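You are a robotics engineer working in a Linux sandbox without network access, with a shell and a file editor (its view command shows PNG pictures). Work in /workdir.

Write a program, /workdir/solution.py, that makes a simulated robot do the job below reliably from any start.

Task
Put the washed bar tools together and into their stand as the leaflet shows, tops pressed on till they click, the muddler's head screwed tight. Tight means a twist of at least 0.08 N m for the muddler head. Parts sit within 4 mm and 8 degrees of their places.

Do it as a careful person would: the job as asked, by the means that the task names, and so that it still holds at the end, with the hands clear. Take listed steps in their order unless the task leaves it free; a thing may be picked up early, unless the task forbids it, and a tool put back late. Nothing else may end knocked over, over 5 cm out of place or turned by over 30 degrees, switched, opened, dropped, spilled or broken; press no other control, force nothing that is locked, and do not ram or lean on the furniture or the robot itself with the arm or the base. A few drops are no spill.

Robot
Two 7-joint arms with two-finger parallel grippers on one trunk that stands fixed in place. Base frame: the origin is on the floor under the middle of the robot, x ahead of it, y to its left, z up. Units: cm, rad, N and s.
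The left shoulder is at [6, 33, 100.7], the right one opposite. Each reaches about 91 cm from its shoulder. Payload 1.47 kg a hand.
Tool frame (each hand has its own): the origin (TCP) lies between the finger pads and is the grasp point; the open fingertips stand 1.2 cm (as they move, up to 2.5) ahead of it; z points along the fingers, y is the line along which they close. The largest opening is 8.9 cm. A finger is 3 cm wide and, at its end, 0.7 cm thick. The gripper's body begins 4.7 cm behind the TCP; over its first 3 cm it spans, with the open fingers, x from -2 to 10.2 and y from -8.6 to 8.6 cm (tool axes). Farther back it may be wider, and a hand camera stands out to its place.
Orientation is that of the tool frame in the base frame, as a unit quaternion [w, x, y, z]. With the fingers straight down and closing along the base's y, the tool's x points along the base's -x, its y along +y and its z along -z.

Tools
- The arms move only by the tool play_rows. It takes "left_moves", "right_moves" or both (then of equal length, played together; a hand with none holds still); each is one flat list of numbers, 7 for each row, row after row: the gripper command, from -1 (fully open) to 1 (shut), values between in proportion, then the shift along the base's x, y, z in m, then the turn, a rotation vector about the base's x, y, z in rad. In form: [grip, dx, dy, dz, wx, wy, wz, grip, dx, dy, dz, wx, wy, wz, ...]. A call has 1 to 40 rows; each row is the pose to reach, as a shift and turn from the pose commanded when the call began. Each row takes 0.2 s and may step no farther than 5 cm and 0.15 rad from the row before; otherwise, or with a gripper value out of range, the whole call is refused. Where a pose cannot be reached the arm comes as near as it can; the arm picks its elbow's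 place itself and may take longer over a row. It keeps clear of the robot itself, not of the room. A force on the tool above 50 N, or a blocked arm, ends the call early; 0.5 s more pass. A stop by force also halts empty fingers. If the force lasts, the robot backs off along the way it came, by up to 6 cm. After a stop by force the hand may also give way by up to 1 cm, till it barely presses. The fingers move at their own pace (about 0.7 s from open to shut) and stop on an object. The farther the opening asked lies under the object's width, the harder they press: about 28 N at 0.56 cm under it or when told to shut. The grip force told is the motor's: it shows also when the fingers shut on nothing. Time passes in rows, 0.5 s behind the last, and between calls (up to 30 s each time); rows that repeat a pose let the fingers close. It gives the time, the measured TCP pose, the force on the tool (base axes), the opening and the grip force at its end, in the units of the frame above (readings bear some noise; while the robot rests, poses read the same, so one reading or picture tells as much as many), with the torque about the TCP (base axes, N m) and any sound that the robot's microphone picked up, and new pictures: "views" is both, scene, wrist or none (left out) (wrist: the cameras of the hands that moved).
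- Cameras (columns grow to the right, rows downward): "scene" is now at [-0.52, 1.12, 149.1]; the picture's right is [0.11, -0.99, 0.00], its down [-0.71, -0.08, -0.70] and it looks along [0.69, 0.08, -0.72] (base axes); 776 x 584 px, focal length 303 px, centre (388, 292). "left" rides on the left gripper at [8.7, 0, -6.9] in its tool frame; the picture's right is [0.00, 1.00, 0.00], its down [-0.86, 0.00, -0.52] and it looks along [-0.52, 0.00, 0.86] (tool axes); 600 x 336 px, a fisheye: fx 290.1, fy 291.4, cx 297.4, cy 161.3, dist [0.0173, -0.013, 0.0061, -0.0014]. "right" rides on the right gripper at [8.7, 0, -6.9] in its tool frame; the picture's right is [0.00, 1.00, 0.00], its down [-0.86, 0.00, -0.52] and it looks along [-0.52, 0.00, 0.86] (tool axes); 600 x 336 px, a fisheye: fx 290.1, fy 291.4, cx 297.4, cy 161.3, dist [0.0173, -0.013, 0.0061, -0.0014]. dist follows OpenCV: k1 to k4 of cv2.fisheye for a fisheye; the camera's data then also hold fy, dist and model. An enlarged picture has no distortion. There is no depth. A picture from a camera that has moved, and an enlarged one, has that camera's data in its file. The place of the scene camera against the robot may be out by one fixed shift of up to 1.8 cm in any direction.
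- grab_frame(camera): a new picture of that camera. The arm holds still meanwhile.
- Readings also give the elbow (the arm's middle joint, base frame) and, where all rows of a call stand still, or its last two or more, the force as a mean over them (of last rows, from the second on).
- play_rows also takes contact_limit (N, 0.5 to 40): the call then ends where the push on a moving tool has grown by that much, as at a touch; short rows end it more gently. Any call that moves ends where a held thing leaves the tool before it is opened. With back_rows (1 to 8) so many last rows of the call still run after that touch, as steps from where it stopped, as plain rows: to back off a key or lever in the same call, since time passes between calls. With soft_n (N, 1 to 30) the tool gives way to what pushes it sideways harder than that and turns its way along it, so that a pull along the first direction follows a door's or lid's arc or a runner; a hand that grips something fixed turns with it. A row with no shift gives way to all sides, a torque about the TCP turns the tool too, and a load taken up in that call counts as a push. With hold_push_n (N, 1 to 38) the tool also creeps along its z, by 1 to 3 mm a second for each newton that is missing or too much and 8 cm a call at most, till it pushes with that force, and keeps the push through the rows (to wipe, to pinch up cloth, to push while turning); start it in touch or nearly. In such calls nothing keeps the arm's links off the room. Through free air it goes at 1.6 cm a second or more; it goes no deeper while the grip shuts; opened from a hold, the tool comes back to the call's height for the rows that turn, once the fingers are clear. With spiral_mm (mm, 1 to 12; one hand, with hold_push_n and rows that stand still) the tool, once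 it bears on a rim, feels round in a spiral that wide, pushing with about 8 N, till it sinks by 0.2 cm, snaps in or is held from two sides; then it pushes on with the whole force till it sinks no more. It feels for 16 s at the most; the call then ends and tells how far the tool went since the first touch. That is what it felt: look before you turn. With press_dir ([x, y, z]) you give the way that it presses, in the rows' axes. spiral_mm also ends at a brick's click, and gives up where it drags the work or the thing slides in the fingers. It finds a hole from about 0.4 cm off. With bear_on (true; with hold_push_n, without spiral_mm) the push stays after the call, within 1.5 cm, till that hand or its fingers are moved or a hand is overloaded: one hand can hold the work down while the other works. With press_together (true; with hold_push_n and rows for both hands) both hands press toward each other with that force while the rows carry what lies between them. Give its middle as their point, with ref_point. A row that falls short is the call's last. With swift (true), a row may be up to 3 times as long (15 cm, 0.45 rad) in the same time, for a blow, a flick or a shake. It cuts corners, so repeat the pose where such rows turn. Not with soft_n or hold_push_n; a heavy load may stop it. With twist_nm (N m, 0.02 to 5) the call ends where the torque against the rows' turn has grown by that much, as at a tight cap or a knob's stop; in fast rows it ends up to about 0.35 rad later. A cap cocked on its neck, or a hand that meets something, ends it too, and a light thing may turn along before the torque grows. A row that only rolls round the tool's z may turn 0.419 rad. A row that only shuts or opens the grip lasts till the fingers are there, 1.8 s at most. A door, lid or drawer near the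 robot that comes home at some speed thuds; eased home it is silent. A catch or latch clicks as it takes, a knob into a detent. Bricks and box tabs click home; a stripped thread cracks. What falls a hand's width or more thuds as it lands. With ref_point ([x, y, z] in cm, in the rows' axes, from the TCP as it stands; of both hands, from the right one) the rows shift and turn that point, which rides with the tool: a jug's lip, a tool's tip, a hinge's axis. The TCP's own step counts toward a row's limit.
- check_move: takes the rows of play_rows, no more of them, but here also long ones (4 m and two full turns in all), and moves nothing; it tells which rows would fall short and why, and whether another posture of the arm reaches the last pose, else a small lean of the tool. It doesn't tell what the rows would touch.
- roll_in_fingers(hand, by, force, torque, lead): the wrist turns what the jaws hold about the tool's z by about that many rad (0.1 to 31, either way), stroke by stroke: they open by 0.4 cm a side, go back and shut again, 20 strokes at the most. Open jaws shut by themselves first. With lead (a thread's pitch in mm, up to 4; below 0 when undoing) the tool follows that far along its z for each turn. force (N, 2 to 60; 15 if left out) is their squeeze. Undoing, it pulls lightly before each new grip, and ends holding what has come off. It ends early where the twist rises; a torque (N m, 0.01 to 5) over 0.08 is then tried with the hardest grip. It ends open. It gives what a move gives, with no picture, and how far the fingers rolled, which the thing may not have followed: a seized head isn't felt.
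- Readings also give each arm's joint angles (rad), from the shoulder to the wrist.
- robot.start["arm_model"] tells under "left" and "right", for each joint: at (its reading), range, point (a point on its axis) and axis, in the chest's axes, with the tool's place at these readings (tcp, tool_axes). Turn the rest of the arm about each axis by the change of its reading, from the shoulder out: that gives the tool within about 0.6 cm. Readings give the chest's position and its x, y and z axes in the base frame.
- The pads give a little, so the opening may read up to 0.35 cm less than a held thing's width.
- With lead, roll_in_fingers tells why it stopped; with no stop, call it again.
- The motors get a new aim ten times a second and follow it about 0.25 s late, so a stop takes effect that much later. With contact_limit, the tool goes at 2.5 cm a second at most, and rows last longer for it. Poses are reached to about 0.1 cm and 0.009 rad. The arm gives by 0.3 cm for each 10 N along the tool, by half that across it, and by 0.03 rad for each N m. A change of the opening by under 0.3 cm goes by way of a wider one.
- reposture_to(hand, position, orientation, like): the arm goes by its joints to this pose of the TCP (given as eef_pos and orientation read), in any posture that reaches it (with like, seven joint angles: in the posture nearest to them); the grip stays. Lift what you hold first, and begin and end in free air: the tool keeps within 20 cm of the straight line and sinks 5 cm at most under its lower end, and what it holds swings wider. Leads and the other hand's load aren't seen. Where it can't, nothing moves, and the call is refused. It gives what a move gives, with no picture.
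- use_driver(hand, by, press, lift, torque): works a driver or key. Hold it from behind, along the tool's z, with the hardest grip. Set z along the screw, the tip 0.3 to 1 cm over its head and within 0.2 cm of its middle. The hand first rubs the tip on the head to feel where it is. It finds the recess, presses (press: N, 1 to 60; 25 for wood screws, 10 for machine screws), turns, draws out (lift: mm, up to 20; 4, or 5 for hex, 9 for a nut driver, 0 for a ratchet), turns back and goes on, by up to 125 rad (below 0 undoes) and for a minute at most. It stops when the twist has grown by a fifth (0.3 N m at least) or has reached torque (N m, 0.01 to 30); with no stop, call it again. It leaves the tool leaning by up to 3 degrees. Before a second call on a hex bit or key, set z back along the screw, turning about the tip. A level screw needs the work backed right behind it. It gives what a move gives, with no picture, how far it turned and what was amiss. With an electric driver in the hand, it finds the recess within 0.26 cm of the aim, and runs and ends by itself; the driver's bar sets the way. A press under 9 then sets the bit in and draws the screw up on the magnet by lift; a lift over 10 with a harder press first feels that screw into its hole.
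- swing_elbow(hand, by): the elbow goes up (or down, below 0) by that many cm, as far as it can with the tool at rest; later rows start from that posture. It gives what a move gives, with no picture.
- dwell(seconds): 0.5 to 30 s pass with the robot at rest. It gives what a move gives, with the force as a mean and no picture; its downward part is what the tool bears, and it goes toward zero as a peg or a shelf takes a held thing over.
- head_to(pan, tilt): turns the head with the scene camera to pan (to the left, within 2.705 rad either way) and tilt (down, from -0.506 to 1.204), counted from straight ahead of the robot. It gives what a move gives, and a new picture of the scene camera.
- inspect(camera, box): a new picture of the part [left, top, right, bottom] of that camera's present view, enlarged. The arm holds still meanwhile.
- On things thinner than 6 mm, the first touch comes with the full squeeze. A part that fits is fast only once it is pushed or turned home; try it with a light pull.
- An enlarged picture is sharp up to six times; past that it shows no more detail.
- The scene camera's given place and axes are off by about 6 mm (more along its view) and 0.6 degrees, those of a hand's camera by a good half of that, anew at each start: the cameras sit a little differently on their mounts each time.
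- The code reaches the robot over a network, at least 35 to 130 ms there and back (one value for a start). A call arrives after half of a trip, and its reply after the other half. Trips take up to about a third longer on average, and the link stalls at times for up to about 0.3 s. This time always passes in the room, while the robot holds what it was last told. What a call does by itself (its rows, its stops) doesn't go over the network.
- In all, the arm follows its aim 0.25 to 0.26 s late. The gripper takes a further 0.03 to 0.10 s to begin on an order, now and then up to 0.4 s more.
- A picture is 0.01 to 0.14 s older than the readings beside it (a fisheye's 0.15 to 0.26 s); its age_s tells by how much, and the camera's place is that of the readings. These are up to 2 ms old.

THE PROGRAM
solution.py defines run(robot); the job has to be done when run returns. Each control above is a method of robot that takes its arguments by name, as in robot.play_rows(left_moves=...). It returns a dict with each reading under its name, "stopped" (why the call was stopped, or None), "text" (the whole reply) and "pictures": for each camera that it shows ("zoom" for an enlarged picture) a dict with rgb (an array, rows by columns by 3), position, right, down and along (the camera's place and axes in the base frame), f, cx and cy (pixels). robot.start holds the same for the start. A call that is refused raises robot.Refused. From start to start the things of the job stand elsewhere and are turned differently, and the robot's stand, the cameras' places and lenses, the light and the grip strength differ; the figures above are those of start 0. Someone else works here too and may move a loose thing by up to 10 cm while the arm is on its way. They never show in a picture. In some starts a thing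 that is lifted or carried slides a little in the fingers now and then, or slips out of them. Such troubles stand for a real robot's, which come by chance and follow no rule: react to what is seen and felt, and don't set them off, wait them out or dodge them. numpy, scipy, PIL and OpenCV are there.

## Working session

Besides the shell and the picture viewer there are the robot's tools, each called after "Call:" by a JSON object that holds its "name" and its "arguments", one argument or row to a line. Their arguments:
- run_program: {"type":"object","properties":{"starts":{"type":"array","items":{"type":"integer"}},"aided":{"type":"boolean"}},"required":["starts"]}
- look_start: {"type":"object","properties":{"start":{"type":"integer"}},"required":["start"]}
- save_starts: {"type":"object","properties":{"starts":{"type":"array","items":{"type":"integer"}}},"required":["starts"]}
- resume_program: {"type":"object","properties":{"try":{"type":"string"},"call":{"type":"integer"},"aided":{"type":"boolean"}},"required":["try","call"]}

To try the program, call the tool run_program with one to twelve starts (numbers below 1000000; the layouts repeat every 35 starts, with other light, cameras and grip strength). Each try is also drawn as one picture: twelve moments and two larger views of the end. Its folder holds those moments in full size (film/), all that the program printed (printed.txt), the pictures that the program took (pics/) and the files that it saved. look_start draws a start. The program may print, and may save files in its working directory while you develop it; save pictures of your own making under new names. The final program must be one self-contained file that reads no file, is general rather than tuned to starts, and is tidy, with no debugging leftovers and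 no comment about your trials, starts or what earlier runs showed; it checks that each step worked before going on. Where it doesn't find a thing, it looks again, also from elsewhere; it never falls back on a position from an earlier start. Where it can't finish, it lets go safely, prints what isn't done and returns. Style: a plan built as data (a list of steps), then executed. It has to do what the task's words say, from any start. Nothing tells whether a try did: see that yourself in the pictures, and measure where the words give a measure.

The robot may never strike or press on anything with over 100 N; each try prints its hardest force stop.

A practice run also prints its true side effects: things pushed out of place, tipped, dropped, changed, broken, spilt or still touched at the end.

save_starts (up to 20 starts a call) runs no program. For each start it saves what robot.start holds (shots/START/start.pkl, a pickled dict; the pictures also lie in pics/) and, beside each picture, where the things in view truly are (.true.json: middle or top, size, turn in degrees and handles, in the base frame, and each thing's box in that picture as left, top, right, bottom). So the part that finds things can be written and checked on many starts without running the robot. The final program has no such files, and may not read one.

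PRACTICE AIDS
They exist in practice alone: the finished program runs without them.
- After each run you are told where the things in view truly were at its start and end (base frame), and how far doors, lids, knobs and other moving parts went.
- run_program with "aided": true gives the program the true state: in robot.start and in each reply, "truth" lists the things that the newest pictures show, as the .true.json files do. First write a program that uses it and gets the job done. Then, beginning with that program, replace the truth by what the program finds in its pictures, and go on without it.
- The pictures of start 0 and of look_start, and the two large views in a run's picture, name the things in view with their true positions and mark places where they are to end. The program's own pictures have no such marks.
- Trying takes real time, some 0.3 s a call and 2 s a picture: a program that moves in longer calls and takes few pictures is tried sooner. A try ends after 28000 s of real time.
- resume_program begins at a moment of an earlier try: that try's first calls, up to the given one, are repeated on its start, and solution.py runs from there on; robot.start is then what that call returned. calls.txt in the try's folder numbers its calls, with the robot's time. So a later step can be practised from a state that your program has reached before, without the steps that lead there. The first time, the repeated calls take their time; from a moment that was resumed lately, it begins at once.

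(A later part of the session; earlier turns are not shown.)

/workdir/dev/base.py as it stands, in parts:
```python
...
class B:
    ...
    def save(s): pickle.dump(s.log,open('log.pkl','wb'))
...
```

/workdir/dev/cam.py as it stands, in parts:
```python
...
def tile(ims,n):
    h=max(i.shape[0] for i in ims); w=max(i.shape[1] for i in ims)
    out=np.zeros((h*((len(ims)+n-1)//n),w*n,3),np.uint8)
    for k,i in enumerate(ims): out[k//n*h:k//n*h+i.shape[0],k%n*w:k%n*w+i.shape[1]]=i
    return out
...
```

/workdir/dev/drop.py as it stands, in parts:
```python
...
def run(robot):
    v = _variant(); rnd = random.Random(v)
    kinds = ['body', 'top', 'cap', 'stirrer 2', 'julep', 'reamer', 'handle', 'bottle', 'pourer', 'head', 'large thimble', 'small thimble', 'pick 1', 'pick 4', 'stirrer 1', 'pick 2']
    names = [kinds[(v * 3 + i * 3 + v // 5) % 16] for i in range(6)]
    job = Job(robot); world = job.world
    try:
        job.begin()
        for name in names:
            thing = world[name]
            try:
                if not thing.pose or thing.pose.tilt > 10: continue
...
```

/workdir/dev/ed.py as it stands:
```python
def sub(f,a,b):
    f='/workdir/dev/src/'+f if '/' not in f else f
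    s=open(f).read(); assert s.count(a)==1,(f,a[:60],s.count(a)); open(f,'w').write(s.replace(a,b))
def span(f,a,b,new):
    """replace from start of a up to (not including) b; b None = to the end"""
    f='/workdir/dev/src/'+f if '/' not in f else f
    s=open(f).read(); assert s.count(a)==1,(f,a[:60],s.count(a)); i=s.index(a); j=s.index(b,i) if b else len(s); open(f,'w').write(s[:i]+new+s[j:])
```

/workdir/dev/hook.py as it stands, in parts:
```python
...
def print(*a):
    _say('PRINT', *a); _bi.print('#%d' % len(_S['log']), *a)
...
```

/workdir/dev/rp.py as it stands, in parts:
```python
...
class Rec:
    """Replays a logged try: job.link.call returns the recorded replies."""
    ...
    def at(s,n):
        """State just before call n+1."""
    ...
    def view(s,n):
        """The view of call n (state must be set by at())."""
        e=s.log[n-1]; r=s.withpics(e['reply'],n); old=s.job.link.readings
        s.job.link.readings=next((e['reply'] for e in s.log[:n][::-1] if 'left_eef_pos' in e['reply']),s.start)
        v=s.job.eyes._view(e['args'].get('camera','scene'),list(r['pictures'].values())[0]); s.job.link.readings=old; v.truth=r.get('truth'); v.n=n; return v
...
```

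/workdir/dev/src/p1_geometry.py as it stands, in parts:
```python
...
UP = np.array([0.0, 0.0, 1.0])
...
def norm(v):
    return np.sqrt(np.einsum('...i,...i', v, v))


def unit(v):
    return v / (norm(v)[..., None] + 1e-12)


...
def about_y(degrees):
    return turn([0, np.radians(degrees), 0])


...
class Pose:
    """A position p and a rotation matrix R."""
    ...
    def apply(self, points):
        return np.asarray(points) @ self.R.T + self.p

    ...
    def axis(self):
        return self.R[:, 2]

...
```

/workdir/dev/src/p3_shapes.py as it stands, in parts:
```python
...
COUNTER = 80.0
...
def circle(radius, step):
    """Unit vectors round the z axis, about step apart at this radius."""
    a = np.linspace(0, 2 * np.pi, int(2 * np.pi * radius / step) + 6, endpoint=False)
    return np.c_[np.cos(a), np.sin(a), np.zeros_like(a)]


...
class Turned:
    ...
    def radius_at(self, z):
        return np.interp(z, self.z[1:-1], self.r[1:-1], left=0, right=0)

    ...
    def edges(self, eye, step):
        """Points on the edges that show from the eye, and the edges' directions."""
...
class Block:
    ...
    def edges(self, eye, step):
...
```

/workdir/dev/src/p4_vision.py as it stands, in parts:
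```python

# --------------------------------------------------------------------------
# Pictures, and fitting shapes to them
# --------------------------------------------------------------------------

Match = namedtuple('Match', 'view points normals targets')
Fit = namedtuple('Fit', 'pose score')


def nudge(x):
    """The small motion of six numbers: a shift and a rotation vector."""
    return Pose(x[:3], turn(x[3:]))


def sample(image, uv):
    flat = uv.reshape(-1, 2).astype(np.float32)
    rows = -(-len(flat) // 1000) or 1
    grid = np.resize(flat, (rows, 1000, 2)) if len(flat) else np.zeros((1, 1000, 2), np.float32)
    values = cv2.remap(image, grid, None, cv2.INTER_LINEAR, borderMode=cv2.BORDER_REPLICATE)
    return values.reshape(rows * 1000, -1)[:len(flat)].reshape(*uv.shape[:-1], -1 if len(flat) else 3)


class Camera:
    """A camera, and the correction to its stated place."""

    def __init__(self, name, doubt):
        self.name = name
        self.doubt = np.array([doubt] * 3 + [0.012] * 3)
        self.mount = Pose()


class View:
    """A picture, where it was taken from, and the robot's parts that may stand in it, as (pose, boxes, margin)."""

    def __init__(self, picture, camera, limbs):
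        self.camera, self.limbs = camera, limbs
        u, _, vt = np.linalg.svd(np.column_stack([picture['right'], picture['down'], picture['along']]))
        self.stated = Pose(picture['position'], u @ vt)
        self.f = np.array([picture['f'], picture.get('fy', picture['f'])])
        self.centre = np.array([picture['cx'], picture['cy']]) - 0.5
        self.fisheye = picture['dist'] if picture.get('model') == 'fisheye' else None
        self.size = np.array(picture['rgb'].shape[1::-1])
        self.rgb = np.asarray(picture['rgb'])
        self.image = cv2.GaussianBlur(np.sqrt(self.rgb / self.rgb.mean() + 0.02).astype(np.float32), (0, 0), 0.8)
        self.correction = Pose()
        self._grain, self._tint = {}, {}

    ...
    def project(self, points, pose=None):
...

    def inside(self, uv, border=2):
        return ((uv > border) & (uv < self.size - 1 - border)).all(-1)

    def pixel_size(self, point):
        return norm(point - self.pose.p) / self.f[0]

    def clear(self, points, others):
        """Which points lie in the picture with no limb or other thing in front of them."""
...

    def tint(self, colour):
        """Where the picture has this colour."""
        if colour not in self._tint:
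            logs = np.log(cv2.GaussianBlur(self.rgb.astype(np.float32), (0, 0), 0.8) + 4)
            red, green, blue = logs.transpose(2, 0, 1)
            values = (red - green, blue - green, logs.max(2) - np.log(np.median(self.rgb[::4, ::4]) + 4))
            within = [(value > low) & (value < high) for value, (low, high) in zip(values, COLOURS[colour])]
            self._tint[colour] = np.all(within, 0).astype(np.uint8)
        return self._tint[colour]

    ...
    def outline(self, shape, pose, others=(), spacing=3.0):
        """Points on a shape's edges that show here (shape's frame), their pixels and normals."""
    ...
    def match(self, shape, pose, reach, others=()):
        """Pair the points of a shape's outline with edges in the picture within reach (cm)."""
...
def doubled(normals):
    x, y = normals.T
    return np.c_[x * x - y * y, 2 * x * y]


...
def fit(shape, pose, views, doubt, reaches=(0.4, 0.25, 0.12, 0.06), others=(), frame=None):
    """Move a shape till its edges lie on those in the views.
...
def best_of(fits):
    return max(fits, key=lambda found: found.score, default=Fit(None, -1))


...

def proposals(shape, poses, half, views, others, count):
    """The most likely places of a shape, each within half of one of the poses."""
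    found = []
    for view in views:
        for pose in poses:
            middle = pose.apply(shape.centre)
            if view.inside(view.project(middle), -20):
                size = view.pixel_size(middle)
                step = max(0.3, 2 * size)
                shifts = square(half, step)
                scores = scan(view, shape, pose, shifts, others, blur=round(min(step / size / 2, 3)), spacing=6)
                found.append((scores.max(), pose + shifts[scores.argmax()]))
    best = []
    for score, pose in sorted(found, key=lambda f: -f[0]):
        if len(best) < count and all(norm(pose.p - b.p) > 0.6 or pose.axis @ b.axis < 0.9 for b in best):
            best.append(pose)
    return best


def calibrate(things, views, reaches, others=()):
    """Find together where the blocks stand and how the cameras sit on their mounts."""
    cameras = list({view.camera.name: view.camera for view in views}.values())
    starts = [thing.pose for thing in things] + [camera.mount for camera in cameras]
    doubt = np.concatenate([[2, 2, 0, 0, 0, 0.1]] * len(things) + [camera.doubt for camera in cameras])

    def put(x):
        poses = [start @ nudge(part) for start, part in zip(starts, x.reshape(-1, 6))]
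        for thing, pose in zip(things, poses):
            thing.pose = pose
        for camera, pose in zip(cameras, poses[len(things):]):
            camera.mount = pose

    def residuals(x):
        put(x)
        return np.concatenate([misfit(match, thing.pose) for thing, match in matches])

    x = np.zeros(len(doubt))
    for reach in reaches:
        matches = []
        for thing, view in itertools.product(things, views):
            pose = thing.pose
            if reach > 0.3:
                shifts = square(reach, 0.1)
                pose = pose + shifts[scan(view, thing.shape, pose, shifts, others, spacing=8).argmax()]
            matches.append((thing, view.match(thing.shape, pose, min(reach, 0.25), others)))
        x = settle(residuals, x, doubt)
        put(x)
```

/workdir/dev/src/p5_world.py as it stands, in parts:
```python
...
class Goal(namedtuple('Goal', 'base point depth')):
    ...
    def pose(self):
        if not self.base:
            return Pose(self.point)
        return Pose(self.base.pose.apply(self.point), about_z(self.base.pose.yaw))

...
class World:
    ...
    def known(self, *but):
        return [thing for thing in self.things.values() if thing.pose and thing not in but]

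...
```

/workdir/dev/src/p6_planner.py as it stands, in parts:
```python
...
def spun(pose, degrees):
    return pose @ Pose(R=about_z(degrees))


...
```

```bash
cd /workdir/dev; export OMP_NUM_THREADS=1; cat > dd.py <<'EOF'
from rp import *
import re
def drops(run):
    """Each test drop: name, state index, views before/after."""
    R=Rec(run); out=[]; lines=open(f'../runs/{run}/trace.txt').read().splitlines()
    heads=[i+1 for i,e in enumerate(R.log) if e['name']=='inspect' and e['args']['camera']=='scene' and R.log[i-1]['name']=='inspect' and R.log[i-1]['args']['camera']=='scene']
    for l in lines:
        m=re.match(r'#(\d+) t\d+ DROP (.*?) \d+ at',l)
        if not m: continue
        n=int(m[1]); after=[h for h in heads if h>n]
        if not after: continue
        a=after[0]; b=[h for h in heads if h<n][-1]
        wr=[i+1 for i,e in enumerate(R.log) if e['name']=='grab_frame' and i+1>a][:2]
        end=wr[-1]+2
        out.append(dict(R=R,run=run,name=m[2],n=n,before=(b-1,b),after=(a-1,a),wrist=wr,end=end))
    return out
RUNS=['014_start%d'%s for s in (3,6,7,8,10,11,12,14,16,17)]
EOF
cat > u4.py <<'EOF'
from dd import *
ims=[]
for run,names in (('014_start17',('stirrer 2','head')),('014_start3',('pick 1','pourer')),('014_start6',('cap',))):
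    for d in drops(run):
        if d['name'] not in names: continue
        R=d['R']; R.at(d['after'][0]-1); best=None
        for b,a in zip(d['before'],d['after']):
            B,A=R.view(b),R.view(a); D=norm(A.image-B.image)
            print(d['name'],A.rgb.shape,R.log[a-1]['args'],R.log[b-1]['args'],np.percentile(D,[50,90,99]))
            if best is None or (D>.08).sum()>best[0]: best=((D>.08).sum(),A,D)
        _,A,D=best; ims+=[gam(A.rgb,.7),np.repeat(np.clip(D*800,0,255).astype(np.uint8)[...,None],3,2)]
save(tile(ims,2))
EOF
python3 u4.py
```

```text
stirrer 2 (584, 776, 3) {'camera': 'scene', 'box': [161, 246, 462, 437]} {'camera': 'scene', 'box': [161, 246, 462, 437]} [0.014 0.037 0.934]
stirrer 2 (584, 776, 3) {'camera': 'scene', 'box': [397, 246, 706, 437]} {'camera': 'scene', 'box': [396, 246, 706, 437]} [0.016 0.107 0.606]
head (584, 776, 3) {'camera': 'scene', 'box': [161, 246, 462, 437]} {'camera': 'scene', 'box': [161, 246, 462, 437]} [0.006 0.015 0.05 ]
head (584, 776, 3) {'camera': 'scene', 'box': [397, 246, 706, 437]} {'camera': 'scene', 'box': [397, 246, 706, 437]} [0.006 0.018 0.136]
pick 1 (584, 776, 3) {'camera': 'scene', 'box': [190, 246, 418, 388]} {'camera': 'scene', 'box': [190, 246, 418, 388]} [0.006 0.015 0.044]
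pick 1 (584, 776, 3) {'camera': 'scene', 'box': [374, 246, 599, 388]} {'camera': 'scene', 'box': [374, 246, 599, 388]} [0.005 0.014 0.051]
pourer (584, 776, 3) {'camera': 'scene', 'box': [190, 245, 418, 388]} {'camera': 'scene', 'box': [190, 245, 418, 388]} [0.006 0.018 0.07 ]
pourer (584, 776, 3) {'camera': 'scene', 'box': [373, 245, 599, 388]} {'camera': 'scene', 'box': [373, 245, 599, 388]} [0.005 0.013 0.056]
cap (584, 776, 3) {'camera': 'scene', 'box': [171, 236, 398, 376]} {'camera': 'scene', 'box': [171, 236, 398, 376]} [0.007 0.017 0.137]
cap (584, 776, 3) {'camera': 'scene', 'box': [353, 236, 579, 376]} {'camera': 'scene', 'box': [353, 236, 579, 376]} [0.007 0.018 0.117]
```

View /tmp/a.png

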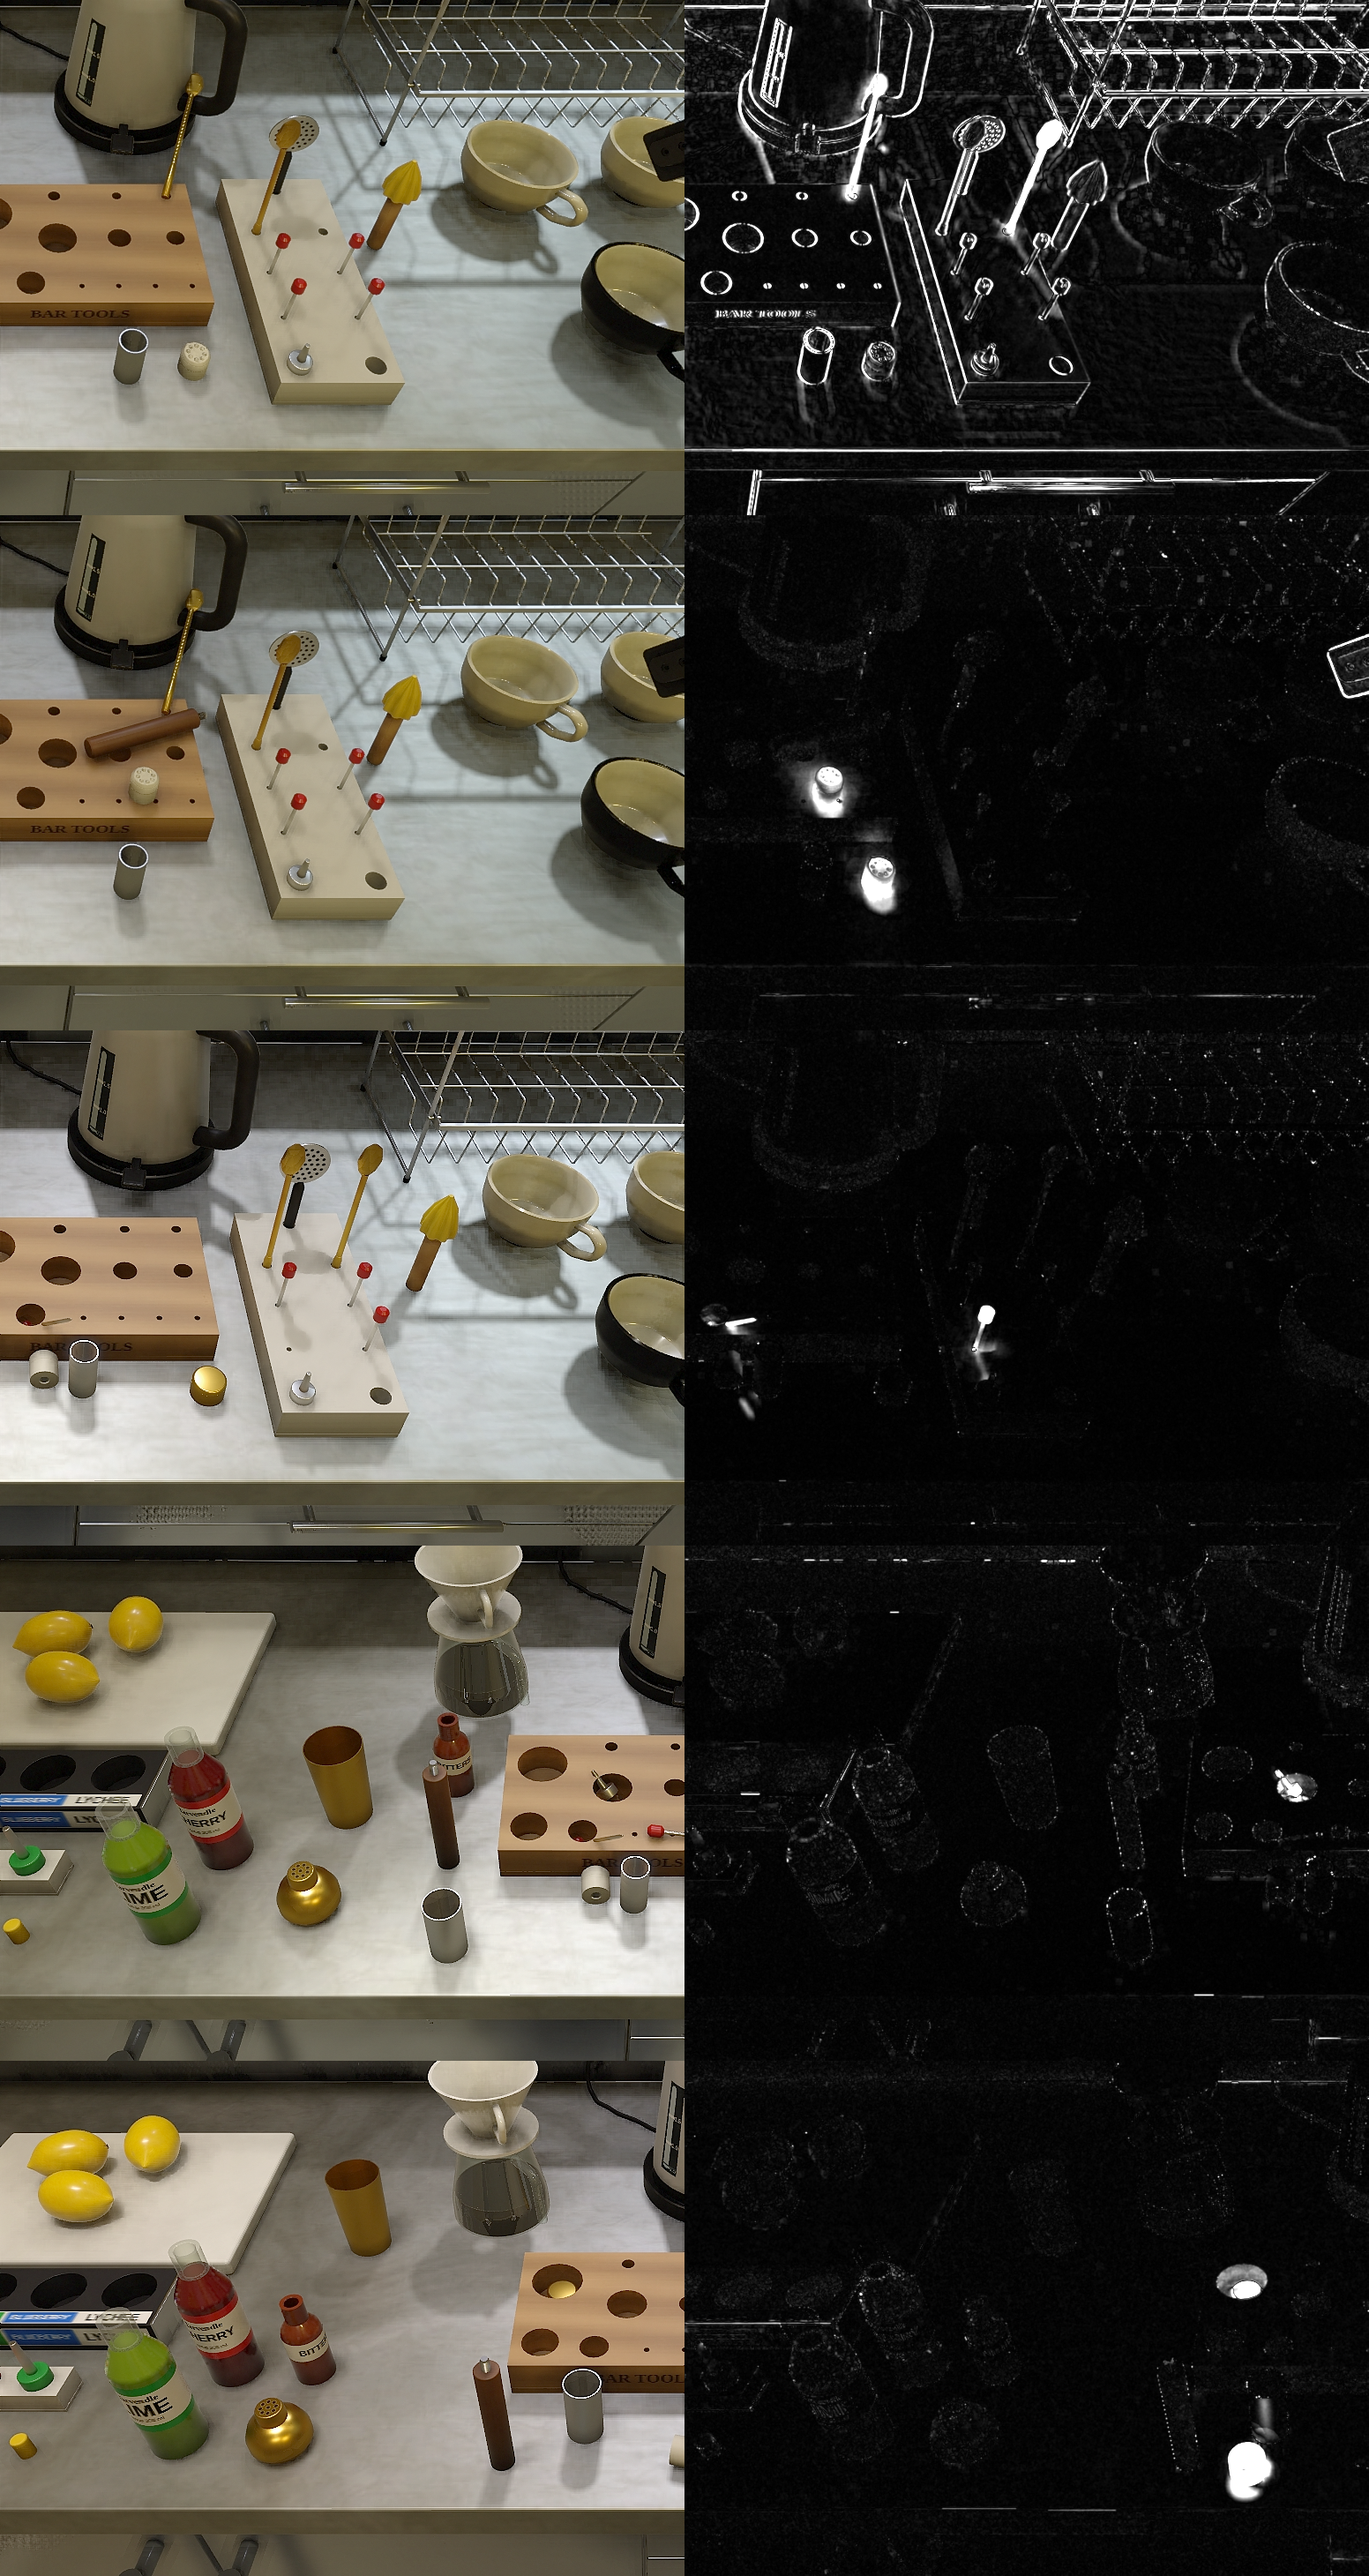

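```bash
cd /workdir/dev; export OMP_NUM_THREADS=1; cat > u5.py <<'EOF'
from dd import *
ims=[]
for run,names in (('014_start12',('cap',)),('014_start11',('head',)),('014_start3',('head',)),('014_start6',('head',))):
    for d in drops(run):
        if d['name'] not in names: continue
        R=d['R']; R.at(d['end']); t=R.w[d['name']]; print(t.pose.p,t.pose.tilt)
        for n in (*d['after'],*d['wrist']):
            v=R.view(n)
            if v.inside(v.project(t.middle)): ims.append(sup(v,t,[],n=300,pad=1.6))
save(tile(ims,5))
EOF
python3 u5.py
```

```text
[55.114 22.172 81.6  ] 90.0
[55.3  7.4 82.6] 180.0
[52.4 -1.5 81.3] 90.0
[51.38  -4.126 81.3  ] 90.0
```

View /tmp/a.png

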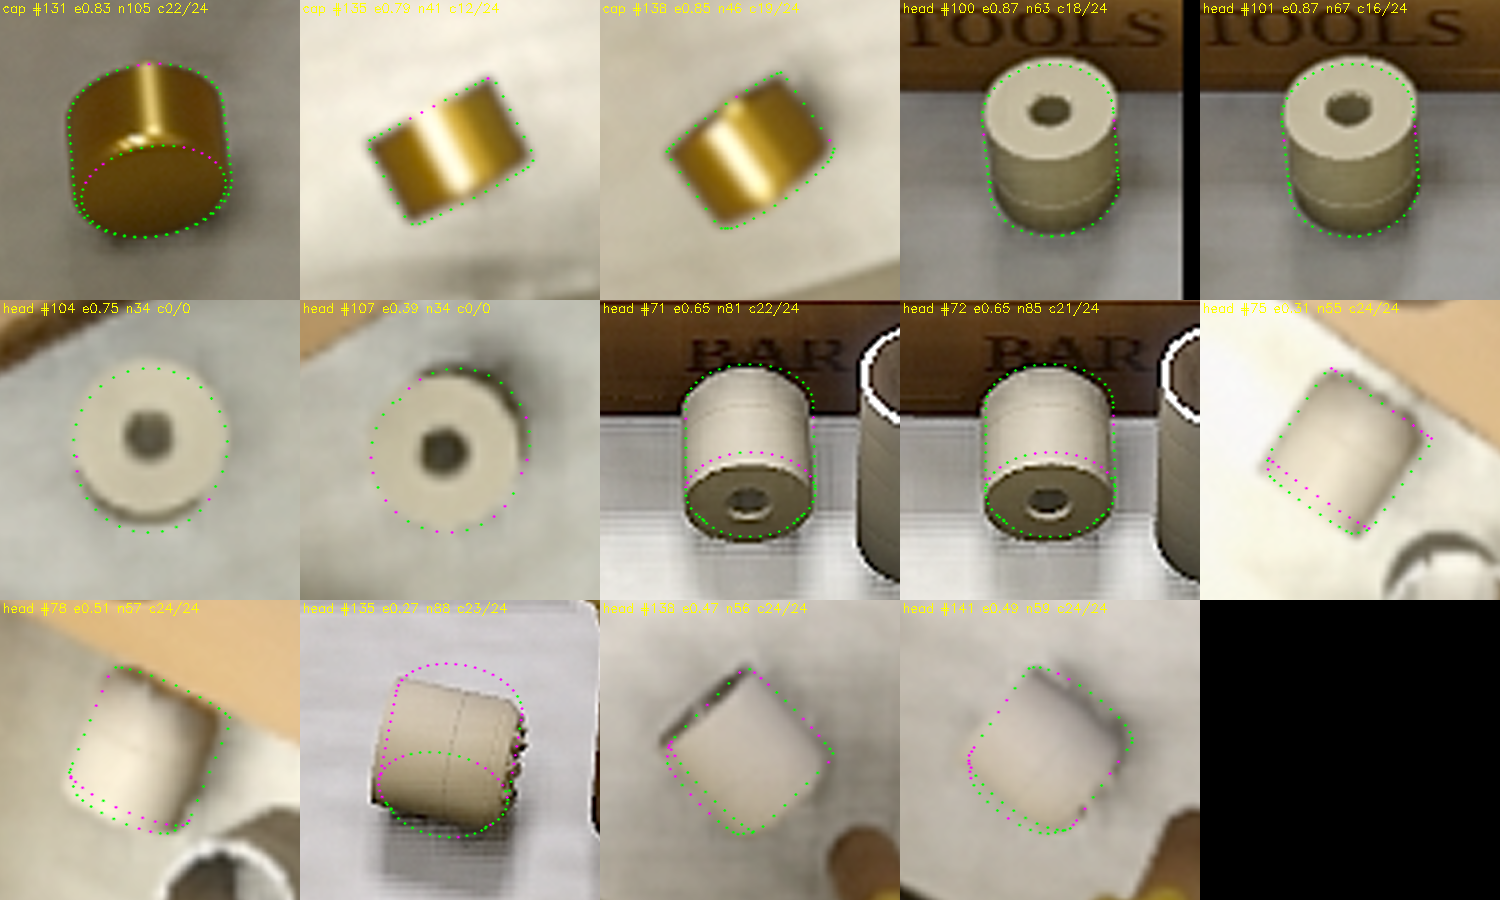

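```bash
cd /workdir/dev; export OMP_NUM_THREADS=1; python3 - <<'EOF'
from ed import *
sub('p4_vision.py','''    def inside(self, uv, border=2):''','''    def rays(self, uv):
        """The ways that pixels of an enlarged picture look."""
        return unit(np.c_[(uv - self.centre) / self.f, np.ones(len(uv))] @ self.pose.R.T)

    def inside(self, uv, border=2):''')
sub('p4_vision.py','''        self.correction = Pose()
''','''        self.correction, self.novel = Pose(), np.ones(self.rgb.shape[:2], np.uint8)
''')
sub('p4_vision.py','''    def tint(self, colour):''','''    def mark_changes(self, earlier):
        """Keep as novel only what differs from an earlier picture of the same view."""
        changed = norm(cv2.GaussianBlur(self.image - earlier.image, (0, 0), 1)) > 0.06
        changed = cv2.morphologyEx(changed.astype(np.uint8), cv2.MORPH_OPEN, np.ones((2, 2)))
        self.novel = cv2.dilate(changed, np.ones((7, 7)))

    def mark_known(self, things):
        """Keep as novel only what the things and the robot do not account for."""
        for thing in things:
            for u, v in self.outline(thing.shape, thing.pose, things, spacing=2)[1]:
                cv2.circle(self.novel, (round(u), round(v)), round(0.12 / self.pixel_size(thing.middle)) + 1, 0, -1)
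        uv = np.mgrid[2:self.size[1]:4, 2:self.size[0]:4][::-1].transpose(1, 2, 0)
        shown = self.clear(self.pose.p + 25 * self.rays(uv.reshape(-1, 2)), ()).reshape(uv.shape[:2])
        self.novel &= cv2.erode(cv2.resize(shown.astype(np.uint8), self.size), np.ones((9, 9)))

    def tint(self, colour):''')
s=open('src/p4_vision.py').read()
s+='''

# --------------------------------------------------------------------------
# Finding a part that lies at any tilt
# --------------------------------------------------------------------------

def pose_along(shape, middle, axis):
    """The pose of a part with this middle and axis, its x as far up as it goes."""
    across = unit(np.cross(axis, UP + [1e-4, 0, 0]))
    return Pose(middle - shape.length / 2 * axis, np.column_stack([np.cross(across, axis), across, axis]))


@functools.cache
def sketches(shape, count=40):
    """A part's outline as seen at every ten degrees from its axis: points, directions and the outline's length."""
    outlines = [shape.edges(shape.centre + about_y(angle) @ (50 * UP), 0.05) for angle in range(5, 180, 10)]
    picks = [np.linspace(0, len(points) - 1, count).astype(int) for points, _ in outlines]
    return (np.array([points[i] - shape.centre for (points, _), i in zip(outlines, picks)]),
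            np.array([tangents[i] for (_, tangents), i in zip(outlines, picks)]))


def sketch_support(view, shape, middles, axes, blur):
    """For many poses at once, how much of a part's outline (cm) the novel edges of a view bear out."""
    to_eye = unit(view.pose.p - middles)
    across = unit(np.cross(axes, to_eye))
    frames = np.stack([np.cross(across, axes), across, axes], 1)
    angles = np.degrees(np.arccos(0.9999 * (to_eye * axes).sum(1))).astype(int) // 10
    points, tangents = (table[angles] @ frames for table in sketches(shape))
    uv = view.project(middles[:, None] + points)
    along = view.project(middles[:, None] + points + 0.1 * tangents) - uv
    size = view.pixel_size(middles[0])
    grain = view.grain(int(np.clip(blur / size, 1, 6))) * view.novel[..., None]
    votes = -(sample(grain, uv) * doubled(unit(along))).sum(2) * view.inside(uv)
    return ((votes - 0.1) * norm(along)).mean(1) * size * 10


def sow(view, shape, weights, rng, count):
    """Middles and axes of a part that has one flank on an edge of the view and its lowest point on a support."""
    grain = view.grain(2).reshape(-1, 2)
    chances = weights.ravel() * norm(grain).astype(float) ** 2 + 1e-12
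    pixels = rng.choice(len(grain), count, p=chances / chances.sum())
    uv, angles = np.c_[np.divmod(pixels, view.size[0])[::-1]], np.arctan2(*grain[pixels].T[::-1]) / 2
    rays = view.rays(uv)
    normals = unit(np.cross(rays, view.rays(uv + np.c_[-np.sin(angles), np.cos(angles)])))
    flat = unit(np.cross(normals, UP))
    slopes = np.where(rng.random(count) < 0.6, rng.choice(6, count) % 4 * np.pi / 2, rng.uniform(0, 2 * np.pi, count))
    axes = np.cos(slopes)[:, None] * flat + np.sin(slopes)[:, None] * np.cross(normals, flat)
    heights = rng.uniform(0, shape.length, count)
    offsets = heights[:, None] * axes + (shape.radius_at(heights) * rng.choice([-1, 1], count))[:, None] * normals
    lowest_points = (axes[:, 2:] * shape.z - norm(axes[:, :2])[:, None] * shape.r).min(1)
    z = COUNTER + rng.choice([0, 0, 0.7, 3.9], count) - lowest_points + offsets[:, 2]
    points = view.pose.p + rays * ((z - view.pose.p[2]) / rays[:, 2])[:, None]
    return points - offsets + shape.length / 2 * axes, axes


def tumbled_poses(shape, views, lead, weights, count):
    """The most likely poses of a part, grown from the edges of the lead view where the weights are high."""
    def support(middles, axes, blur):
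        return sum(sketch_support(view, shape, middles, axes, blur) for view in views)

    rng = np.random.default_rng(0)
    batches = [sow(lead, shape, weights, rng, 3000) for _ in range(10)]
    best = np.concatenate([support(*batch, 0.3) for batch in batches]).argsort()[-150:]
    middles, axes = (np.vstack(part)[best] for part in zip(*batches))
    for spread in np.geomspace(0.5, 0.08, 10):
        noise = spread * rng.normal(size=(len(middles), 20, 8)) * (np.arange(20) > 1)[:, None]
        slides = noise[..., 6:7] * axes[:, None] + noise[..., 7:] * unit(middles - lead.pose.p)[:, None]
        tried_middles = middles[:, None] + 0.4 * noise[..., :3] + 2 * slides
        tried_axes = unit(axes[:, None] + noise[..., 3:6] / shape.bound)
        tried_axes[:, 1] *= -1
        scores = support(tried_middles.reshape(-1, 3), tried_axes.reshape(-1, 3), 0.1 + spread / 2).reshape(-1, 20)
        at = np.arange(len(middles)), scores.argmax(1)
        middles, axes = tried_middles[at], tried_axes[at]
    return distinct([pose_along(shape, middles[i], axes[i]) for i in np.argsort(-scores[at])], count)
'''
open('src/p4_vision.py','w').write(s)
sub('p4_vision.py','''    x, y = normals.T
    return np.c_[x * x - y * y, 2 * x * y]''','''    x, y = normals[..., 0], normals[..., 1]
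    return np.stack([x * x - y * y, 2 * x * y], -1)''')
span('p4_vision.py','''    best = []
    for score, pose in sorted(found''','def calibrate(','''    return distinct([pose for _, pose in sorted(found, key=lambda f: -f[0])], count)


''')
sub('p4_vision.py','def proposals(','''def distinct(poses, count):
    """The first few of the poses that differ from each other."""
    kept = []
    for pose in poses:
        if len(kept) < count and all(norm(pose.p - other.p) > 0.6 or pose.axis @ other.axis < 0.9 for other in kept):
            kept.append(pose)
    return kept


def proposals(''')
EOF
cat > u6.py <<'EOF'
from dd import *
import sys
def rewarp(B,A):
    """earlier view B resampled into A's pixels"""
    uv=np.mgrid[:A.size[1],:A.size[0]][::-1].transpose(1,2,0).reshape(-1,2)
    m=B.project(A.pose.p+50*A.rays(uv)).reshape(A.size[1],A.size[0],2).astype(np.float32); B.image=cv2.remap(B.image,m,None,cv2.INTER_LINEAR,borderMode=cv2.BORDER_REPLICATE); return B
def pinhole(v,point,half):
    """a software enlargement of a fisheye view"""
    import copy
    d=unit(point-v.pose.p); x=unit(np.cross(v.pose.R[:,1],d)); R=np.column_stack([x,np.cross(d,x),d]); n=420; f=n/2/(half/norm(point-v.pose.p))
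    uv=np.mgrid[:n,:n][::-1].transpose(1,2,0).reshape(-1,2); rays=np.c_[(uv-n/2+.5)/f,np.ones(len(uv))]@R.T
    m=v.project(v.pose.p+30*rays).reshape(n,n,2).astype(np.float32)
    w=View(dict(rgb=cv2.remap(v.rgb,m,None,cv2.INTER_CUBIC,borderMode=cv2.BORDER_REPLICATE),position=v.pose.p,right=R[:,0],down=R[:,1],along=R[:,2],f=f,cx=n/2,cy=n/2),Camera(v.camera.name,.4),v.limbs); w.n=v.n; return w
def cases(runs):
    for run in runs:
        for d in drops(run):
            R=d['R']; R.at(min(d['end'],len(R.log))); t=R.w[d['name']]; d['true']=t.pose
            tr=[x for n in (*d['after'],*d['wrist']) for x in R.log[n-1]['reply'].get('truth') or [] if t.pose and TN[x['name']]==t.kind and norm(t.middle-x['centre'])<.3]
            if t.pose and t.pose.p[2]<70: continue
            R.at(d['n']-2); last=t.pose; R.at(d['after'][0]-1); t.last_pose=last; t.pose=None
            H=[R.view(a) for a in d['after']]
            for A,b in zip(H,d['before']): A.mark_changes(rewarp(R.view(b),A))
            yield d,R,t,H,[R.view(n) for n in d['wrist']]
if __name__=='__main__':
    ims=[]
    for d,R,t,H,W in cases(RUNS[int(sys.argv[1])::2]):
        t0=time.time(); oth=R.w.known(t); true=d['true']; tm=true and true.apply(t.shape.centre)
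        G=[]
        for v in H:
            if v.novel.sum()>30: G+=[(sketch_support(v,t.shape,p.apply(t.shape.centre)[None],p.axis[None],.12)[0],p,v) for p in tumbled_poses(t.shape,[v],v,v.novel,3)]
        G.sort(key=lambda g:-g[0]); t1=time.time()
        if not G: print(d['run'],t.name,'no change'); continue
        s,p,v=G[0]; m=p.apply(t.shape.centre)
        Z=[pinhole(w,m,t.shape.bound+4) for w in W]
        for z in Z: z.mark_known(oth)
        P=tumbled_poses(t.shape,[v]+Z,v,v.novel,5); t2=time.time()
        F=[fit(t.shape,spun(p,a),[v]+Z,(1,1,1,.2,.2,.3 if t.shape.blade else 0),(.3,.15,.08),oth,p@Pose(t.shape.centre)) for p in P for a in((0,45,90,135) if t.shape.blade else(0,))]
        b=best_of(F); bm=b.pose.apply(t.shape.centre)
        print(d['run'][4:],t.name,'head %.2f err %s'%(s,true and '%.1f'%norm(m-tm)),'| fit %.2f'%b.score,true and 'err %.2f ang %.0f tilt %.0f/%.0f'%(norm(bm-tm),np.degrees(np.arccos(np.clip(b.pose.axis@true.axis,-1,1))),b.pose.tilt,true.tilt),np.round([f.score for f in F],2)[:6],'%.0f %.0f %.0fs'%(t1-t0,t2-t1,time.time()-t2),flush=True)
        ims+=[sup(x,t,oth,n=200,pose=b.pose,pad=1.5) for x in (v,Z[0])]
    save(tile(ims,8),'/tmp/a%s.png'%sys.argv[1])
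EOF
(timeout 570 python3 u6.py 0 > /tmp/o1 2>&1 &  timeout 570 python3 u6.py 1 > /tmp/o2 2>&1; wait); cat /tmp/o1 /tmp/o2
```

```text
start3 head head 0.67 err 14.6 | fit 0.61 err 15.42 ang 89 tilt 13/90 [0.55 0.49 0.33 0.61 0.58] 3 3 1s
start3 pick 1 head 0.52 err 17.2 | fit 0.16 err 15.74 ang 121 tilt 87/135 [0.13 0.12 0.11 0.16 0.09] 2 3 1s
start3 pick 2 head 0.60 err 4.4 | fit 0.57 err 0.28 ang 6 tilt 93/87 [0.57 0.57 0.55 0.57 0.56] 2 3 0s
start3 cap head 0.75 err 3.6 | fit 0.86 err 0.09 ang 178 tilt 178/0 [0.72 0.82 0.67 0.57 0.86] 2 2 0s
start3 reamer head 0.78 err 3.9 | fit 0.73 err 0.39 ang 1 tilt 85/84 [0.72 0.73 0.7  0.57 0.63] 2 3 1s
start3 pourer head 0.47 err None | fit 0.52 None [0.52 0.41 0.25 0.31 0.19] 2 2 0s
start7 stirrer 2 head 0.52 err 46.7 | fit 0.64 err 46.94 ang 73 tilt 85/79 [0.12 0.13 0.12 0.18 0.09 0.1 ] 2 3 1s
start7 handle head 0.62 err 2.6 | fit 0.93 err 1.33 ang 180 tilt 180/0 [0.89 0.93 0.88 0.71 0.47] 2 2 0s
start7 head head 0.61 err 1.6 | fit 0.74 err 0.18 ang 4 tilt 4/0 [0.74 0.71 0.71 0.66 0.69] 2 2 0s
start7 pick 1 head 0.48 err 68.6 | fit 0.17 err 64.10 ang 112 tilt 106/6 [0.17 0.16 0.17 0.16 0.16] 2 2 0s
start7 pick 2 head 0.60 err 3.0 | fit 0.61 err 0.09 ang 2 tilt 87/87 [0.61 0.61 0.61 0.55 0.49] 2 2 0s
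start10 head head 0.63 err 2.5 | fit 0.62 err 0.14 ang 5 tilt 5/0 [0.62 0.52 0.47 0.45 0.41] 2 2 0s
start10 pick 1 head 0.58 err 9.1 | fit 0.55 err 0.31 ang 4 tilt 84/87 [0.55 0.55 0.51 0.54 0.33] 2 2 0s
start10 pick 2 head 0.38 err 0.8 | fit 0.60 err 0.11 ang 1 tilt 120/119 [0.6  0.19 0.15 0.4  0.22] 2 2 0s
start10 cap head 0.70 err 3.0 | fit 0.79 err 0.04 ang 1 tilt 1/0 [0.79 0.67 0.76 0.7  0.71] 2 2 0s
start10 reamer head 0.62 err 0.5 | fit 0.70 err 0.10 ang 0 tilt 0/0 [0.7  0.61 0.61 0.51 0.46] 2 2 0s
start12 pick 1 head 0.84 err 74.0 | fit 0.68 err 74.55 ang 63 tilt 98/87 [0.22 0.13 0.68 0.26 0.23] 2 2 0s
start12 pick 2 head 0.76 err 74.3 | fit 0.12 err 80.54 ang 82 tilt 79/87 [0.11 0.12 0.08 0.11 0.08] 2 2 0s
start12 cap head 0.72 err 2.5 | fit 0.79 err 0.14 ang 4 tilt 87/90 [0.79 0.77 0.77 0.55 0.37] 2 2 0s
start12 reamer head 0.72 err 70.3 | fit 0.46 err 65.79 ang 117 tilt 120/84 [0.43 0.29 0.36 0.46 0.28] 2 2 0s
start16 pick 1 head 0.82 err 73.1 | fit 0.57 err 73.31 ang 47 tilt 98/87 [0.5  0.51 0.49 0.57 0.45] 2 2 0s
start16 pick 2 head 0.57 err 66.8 | fit 0.40 err 57.44 ang 57 tilt 139/87 [0.39 0.35 0.36 0.37 0.4 ] 2 2 0s
start16 reamer head 0.60 err 1.5 | fit 0.76 err 0.10 ang 1 tilt 86/86 [0.76 0.67 0.7  0.62 0.64] 2 2 1s
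start16 pourer head 0.64 err None | fit 0.44 None [0.34 0.35 0.29 0.37 0.44] 2 2 0s
start6 stirrer 2 head 0.77 err 0.5 | fit 0.89 err 0.02 ang 2 tilt 33/33 [0.85 0.64 0.7  0.89 0.73 0.53] 3 3 3s
start6 handle head 0.60 err 3.9 | fit 0.93 err 1.42 ang 180 tilt 180/0 [0.91 0.93 0.64 0.56 0.42] 2 3 1s
start6 head head 0.65 err 11.4 | fit 0.62 err 11.36 ang 77 tilt 146/90 [0.58 0.61 0.54 0.62 0.58] 2 2 0s
start6 pick 2 head 0.74 err 80.7 | fit 0.42 err 83.48 ang 82 tilt 82/0 [0.29 0.33 0.42 0.31 0.32] 2 3 0s
start6 cap head 0.47 err 16.4 | fit 0.64 err 16.22 ang 152 tilt 152/0 [0.45 0.64 0.55 0.25 0.33] 2 2 0s
start8 handle head 0.61 err 10.9 | fit 0.86 err 0.10 ang 1 tilt 1/0 [0.   0.86 0.   0.39 0.  ] 2 2 0s
start8 pick 1 head 0.77 err 75.6 | fit 0.10 err 83.09 ang 78 tilt 80/2 [0.09 0.1  0.09 0.1  0.1 ] 2 2 0s
start8 pick 2 head 0.65 err 9.0 | fit 0.66 err 0.12 ang 2 tilt 87/87 [0.66 0.62 0.58 0.6  0.59] 2 2 0s
start8 cap head 0.77 err 6.2 | fit 0.84 err 0.08 ang 1 tilt 1/0 [0.84 0.8  0.67 0.63 0.55] 2 2 0s
start8 reamer head 0.59 err 64.5 | fit 0.43 err 62.24 ang 105 tilt 105/0 [0.42 0.41 0.39 0.41 0.43] 2 2 0s
start11 handle head 0.76 err 62.2 | fit 0.50 err 62.68 ang 129 tilt 90/40 [0.12 0.13 0.5  0.1  0.38] 2 2 0s
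start11 head head 0.67 err 5.1 | fit 0.69 err 0.40 ang 179 tilt 1/180 [0.69 0.58 0.39 0.55 0.42] 2 2 0s
start11 pick 1 head 0.79 err 66.5 | fit 0.63 err 69.64 ang 8 tilt 88/87 [0.17 0.15 0.63 0.15 0.57] 2 2 0s
start11 pick 2 head 0.77 err 65.8 | fit 0.63 err 63.83 ang 16 tilt 96/87 [0.5  0.55 0.56 0.63 0.5 ] 2 2 0s
start11 cap head 0.82 err 6.1 | fit 0.89 err 0.10 ang 179 tilt 179/0 [0.86 0.89 0.63 0.63 0.67] 2 2 0s
start11 reamer head 0.54 err 2.8 | fit 0.78 err 0.10 ang 1 tilt 85/84 [0.77 0.76 0.77 0.77 0.78] 2 2 1s
start14 body head 0.64 err 64.5 | fit 0.23 err 62.06 ang 101 tilt 101/0 [0.23 0.06 0.05 0.05 0.05] 2 2 0s
start14 stirrer 2 head 0.61 err 82.1 | fit 0.41 err 76.10 ang 58 tilt 143/107 [0.29 0.32 0.3  0.28 0.3  0.3 ] 2 2 2s
start14 handle head 0.65 err 0.4 | fit 0.81 err 0.17 ang 1 tilt 90/90 [0.81 0.81 0.73 0.8  0.72] 2 2 0s
start14 head head 0.60 err 3.2 | fit 0.65 err 0.12 ang 7 tilt 7/0 [0.65 0.59 0.58 0.57 0.47] 2 2 0s
start14 pick 1 head 0.54 err 31.7 | fit 0.33 err 27.53 ang 92 tilt 97/5 [0.24 0.16 0.25 0.26 0.33] 2 2 0s
start14 pick 2 head 0.74 err 62.2 | fit 0.48 err 66.82 ang 99 tilt 98/5 [0.48 0.42 0.43 0.47 0.46] 2 2 0s
start17 stirrer 2 head 0.65 err 41.3 | fit 0.64 err 41.29 ang 73 tilt 86/79 [0.17 0.19 0.22 0.2  0.56 0.55] 2 2 1s
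start17 handle head 0.61 err 4.0 | fit 0.80 err 0.09 ang 0 tilt 90/90 [0.8  0.8  0.79 0.72 0.77] 2 2 0s
start17 head head 0.61 err 0.7 | fit 0.67 err 0.28 ang 7 tilt 7/0 [0.67 0.65 0.65 0.47 0.56] 2 2 0s
start17 pick 1 head 0.68 err 73.3 | fit 0.40 err 72.96 ang 74 tilt 74/3 [0.4  0.38 0.3  0.4  0.31] 2 2 0s
start17 pick 2 head 0.68 err 68.0 | fit 0.76 err 69.89 ang 169 tilt 89/87 [0.2  0.34 0.71 0.22 0.76] 2 2 0s
```

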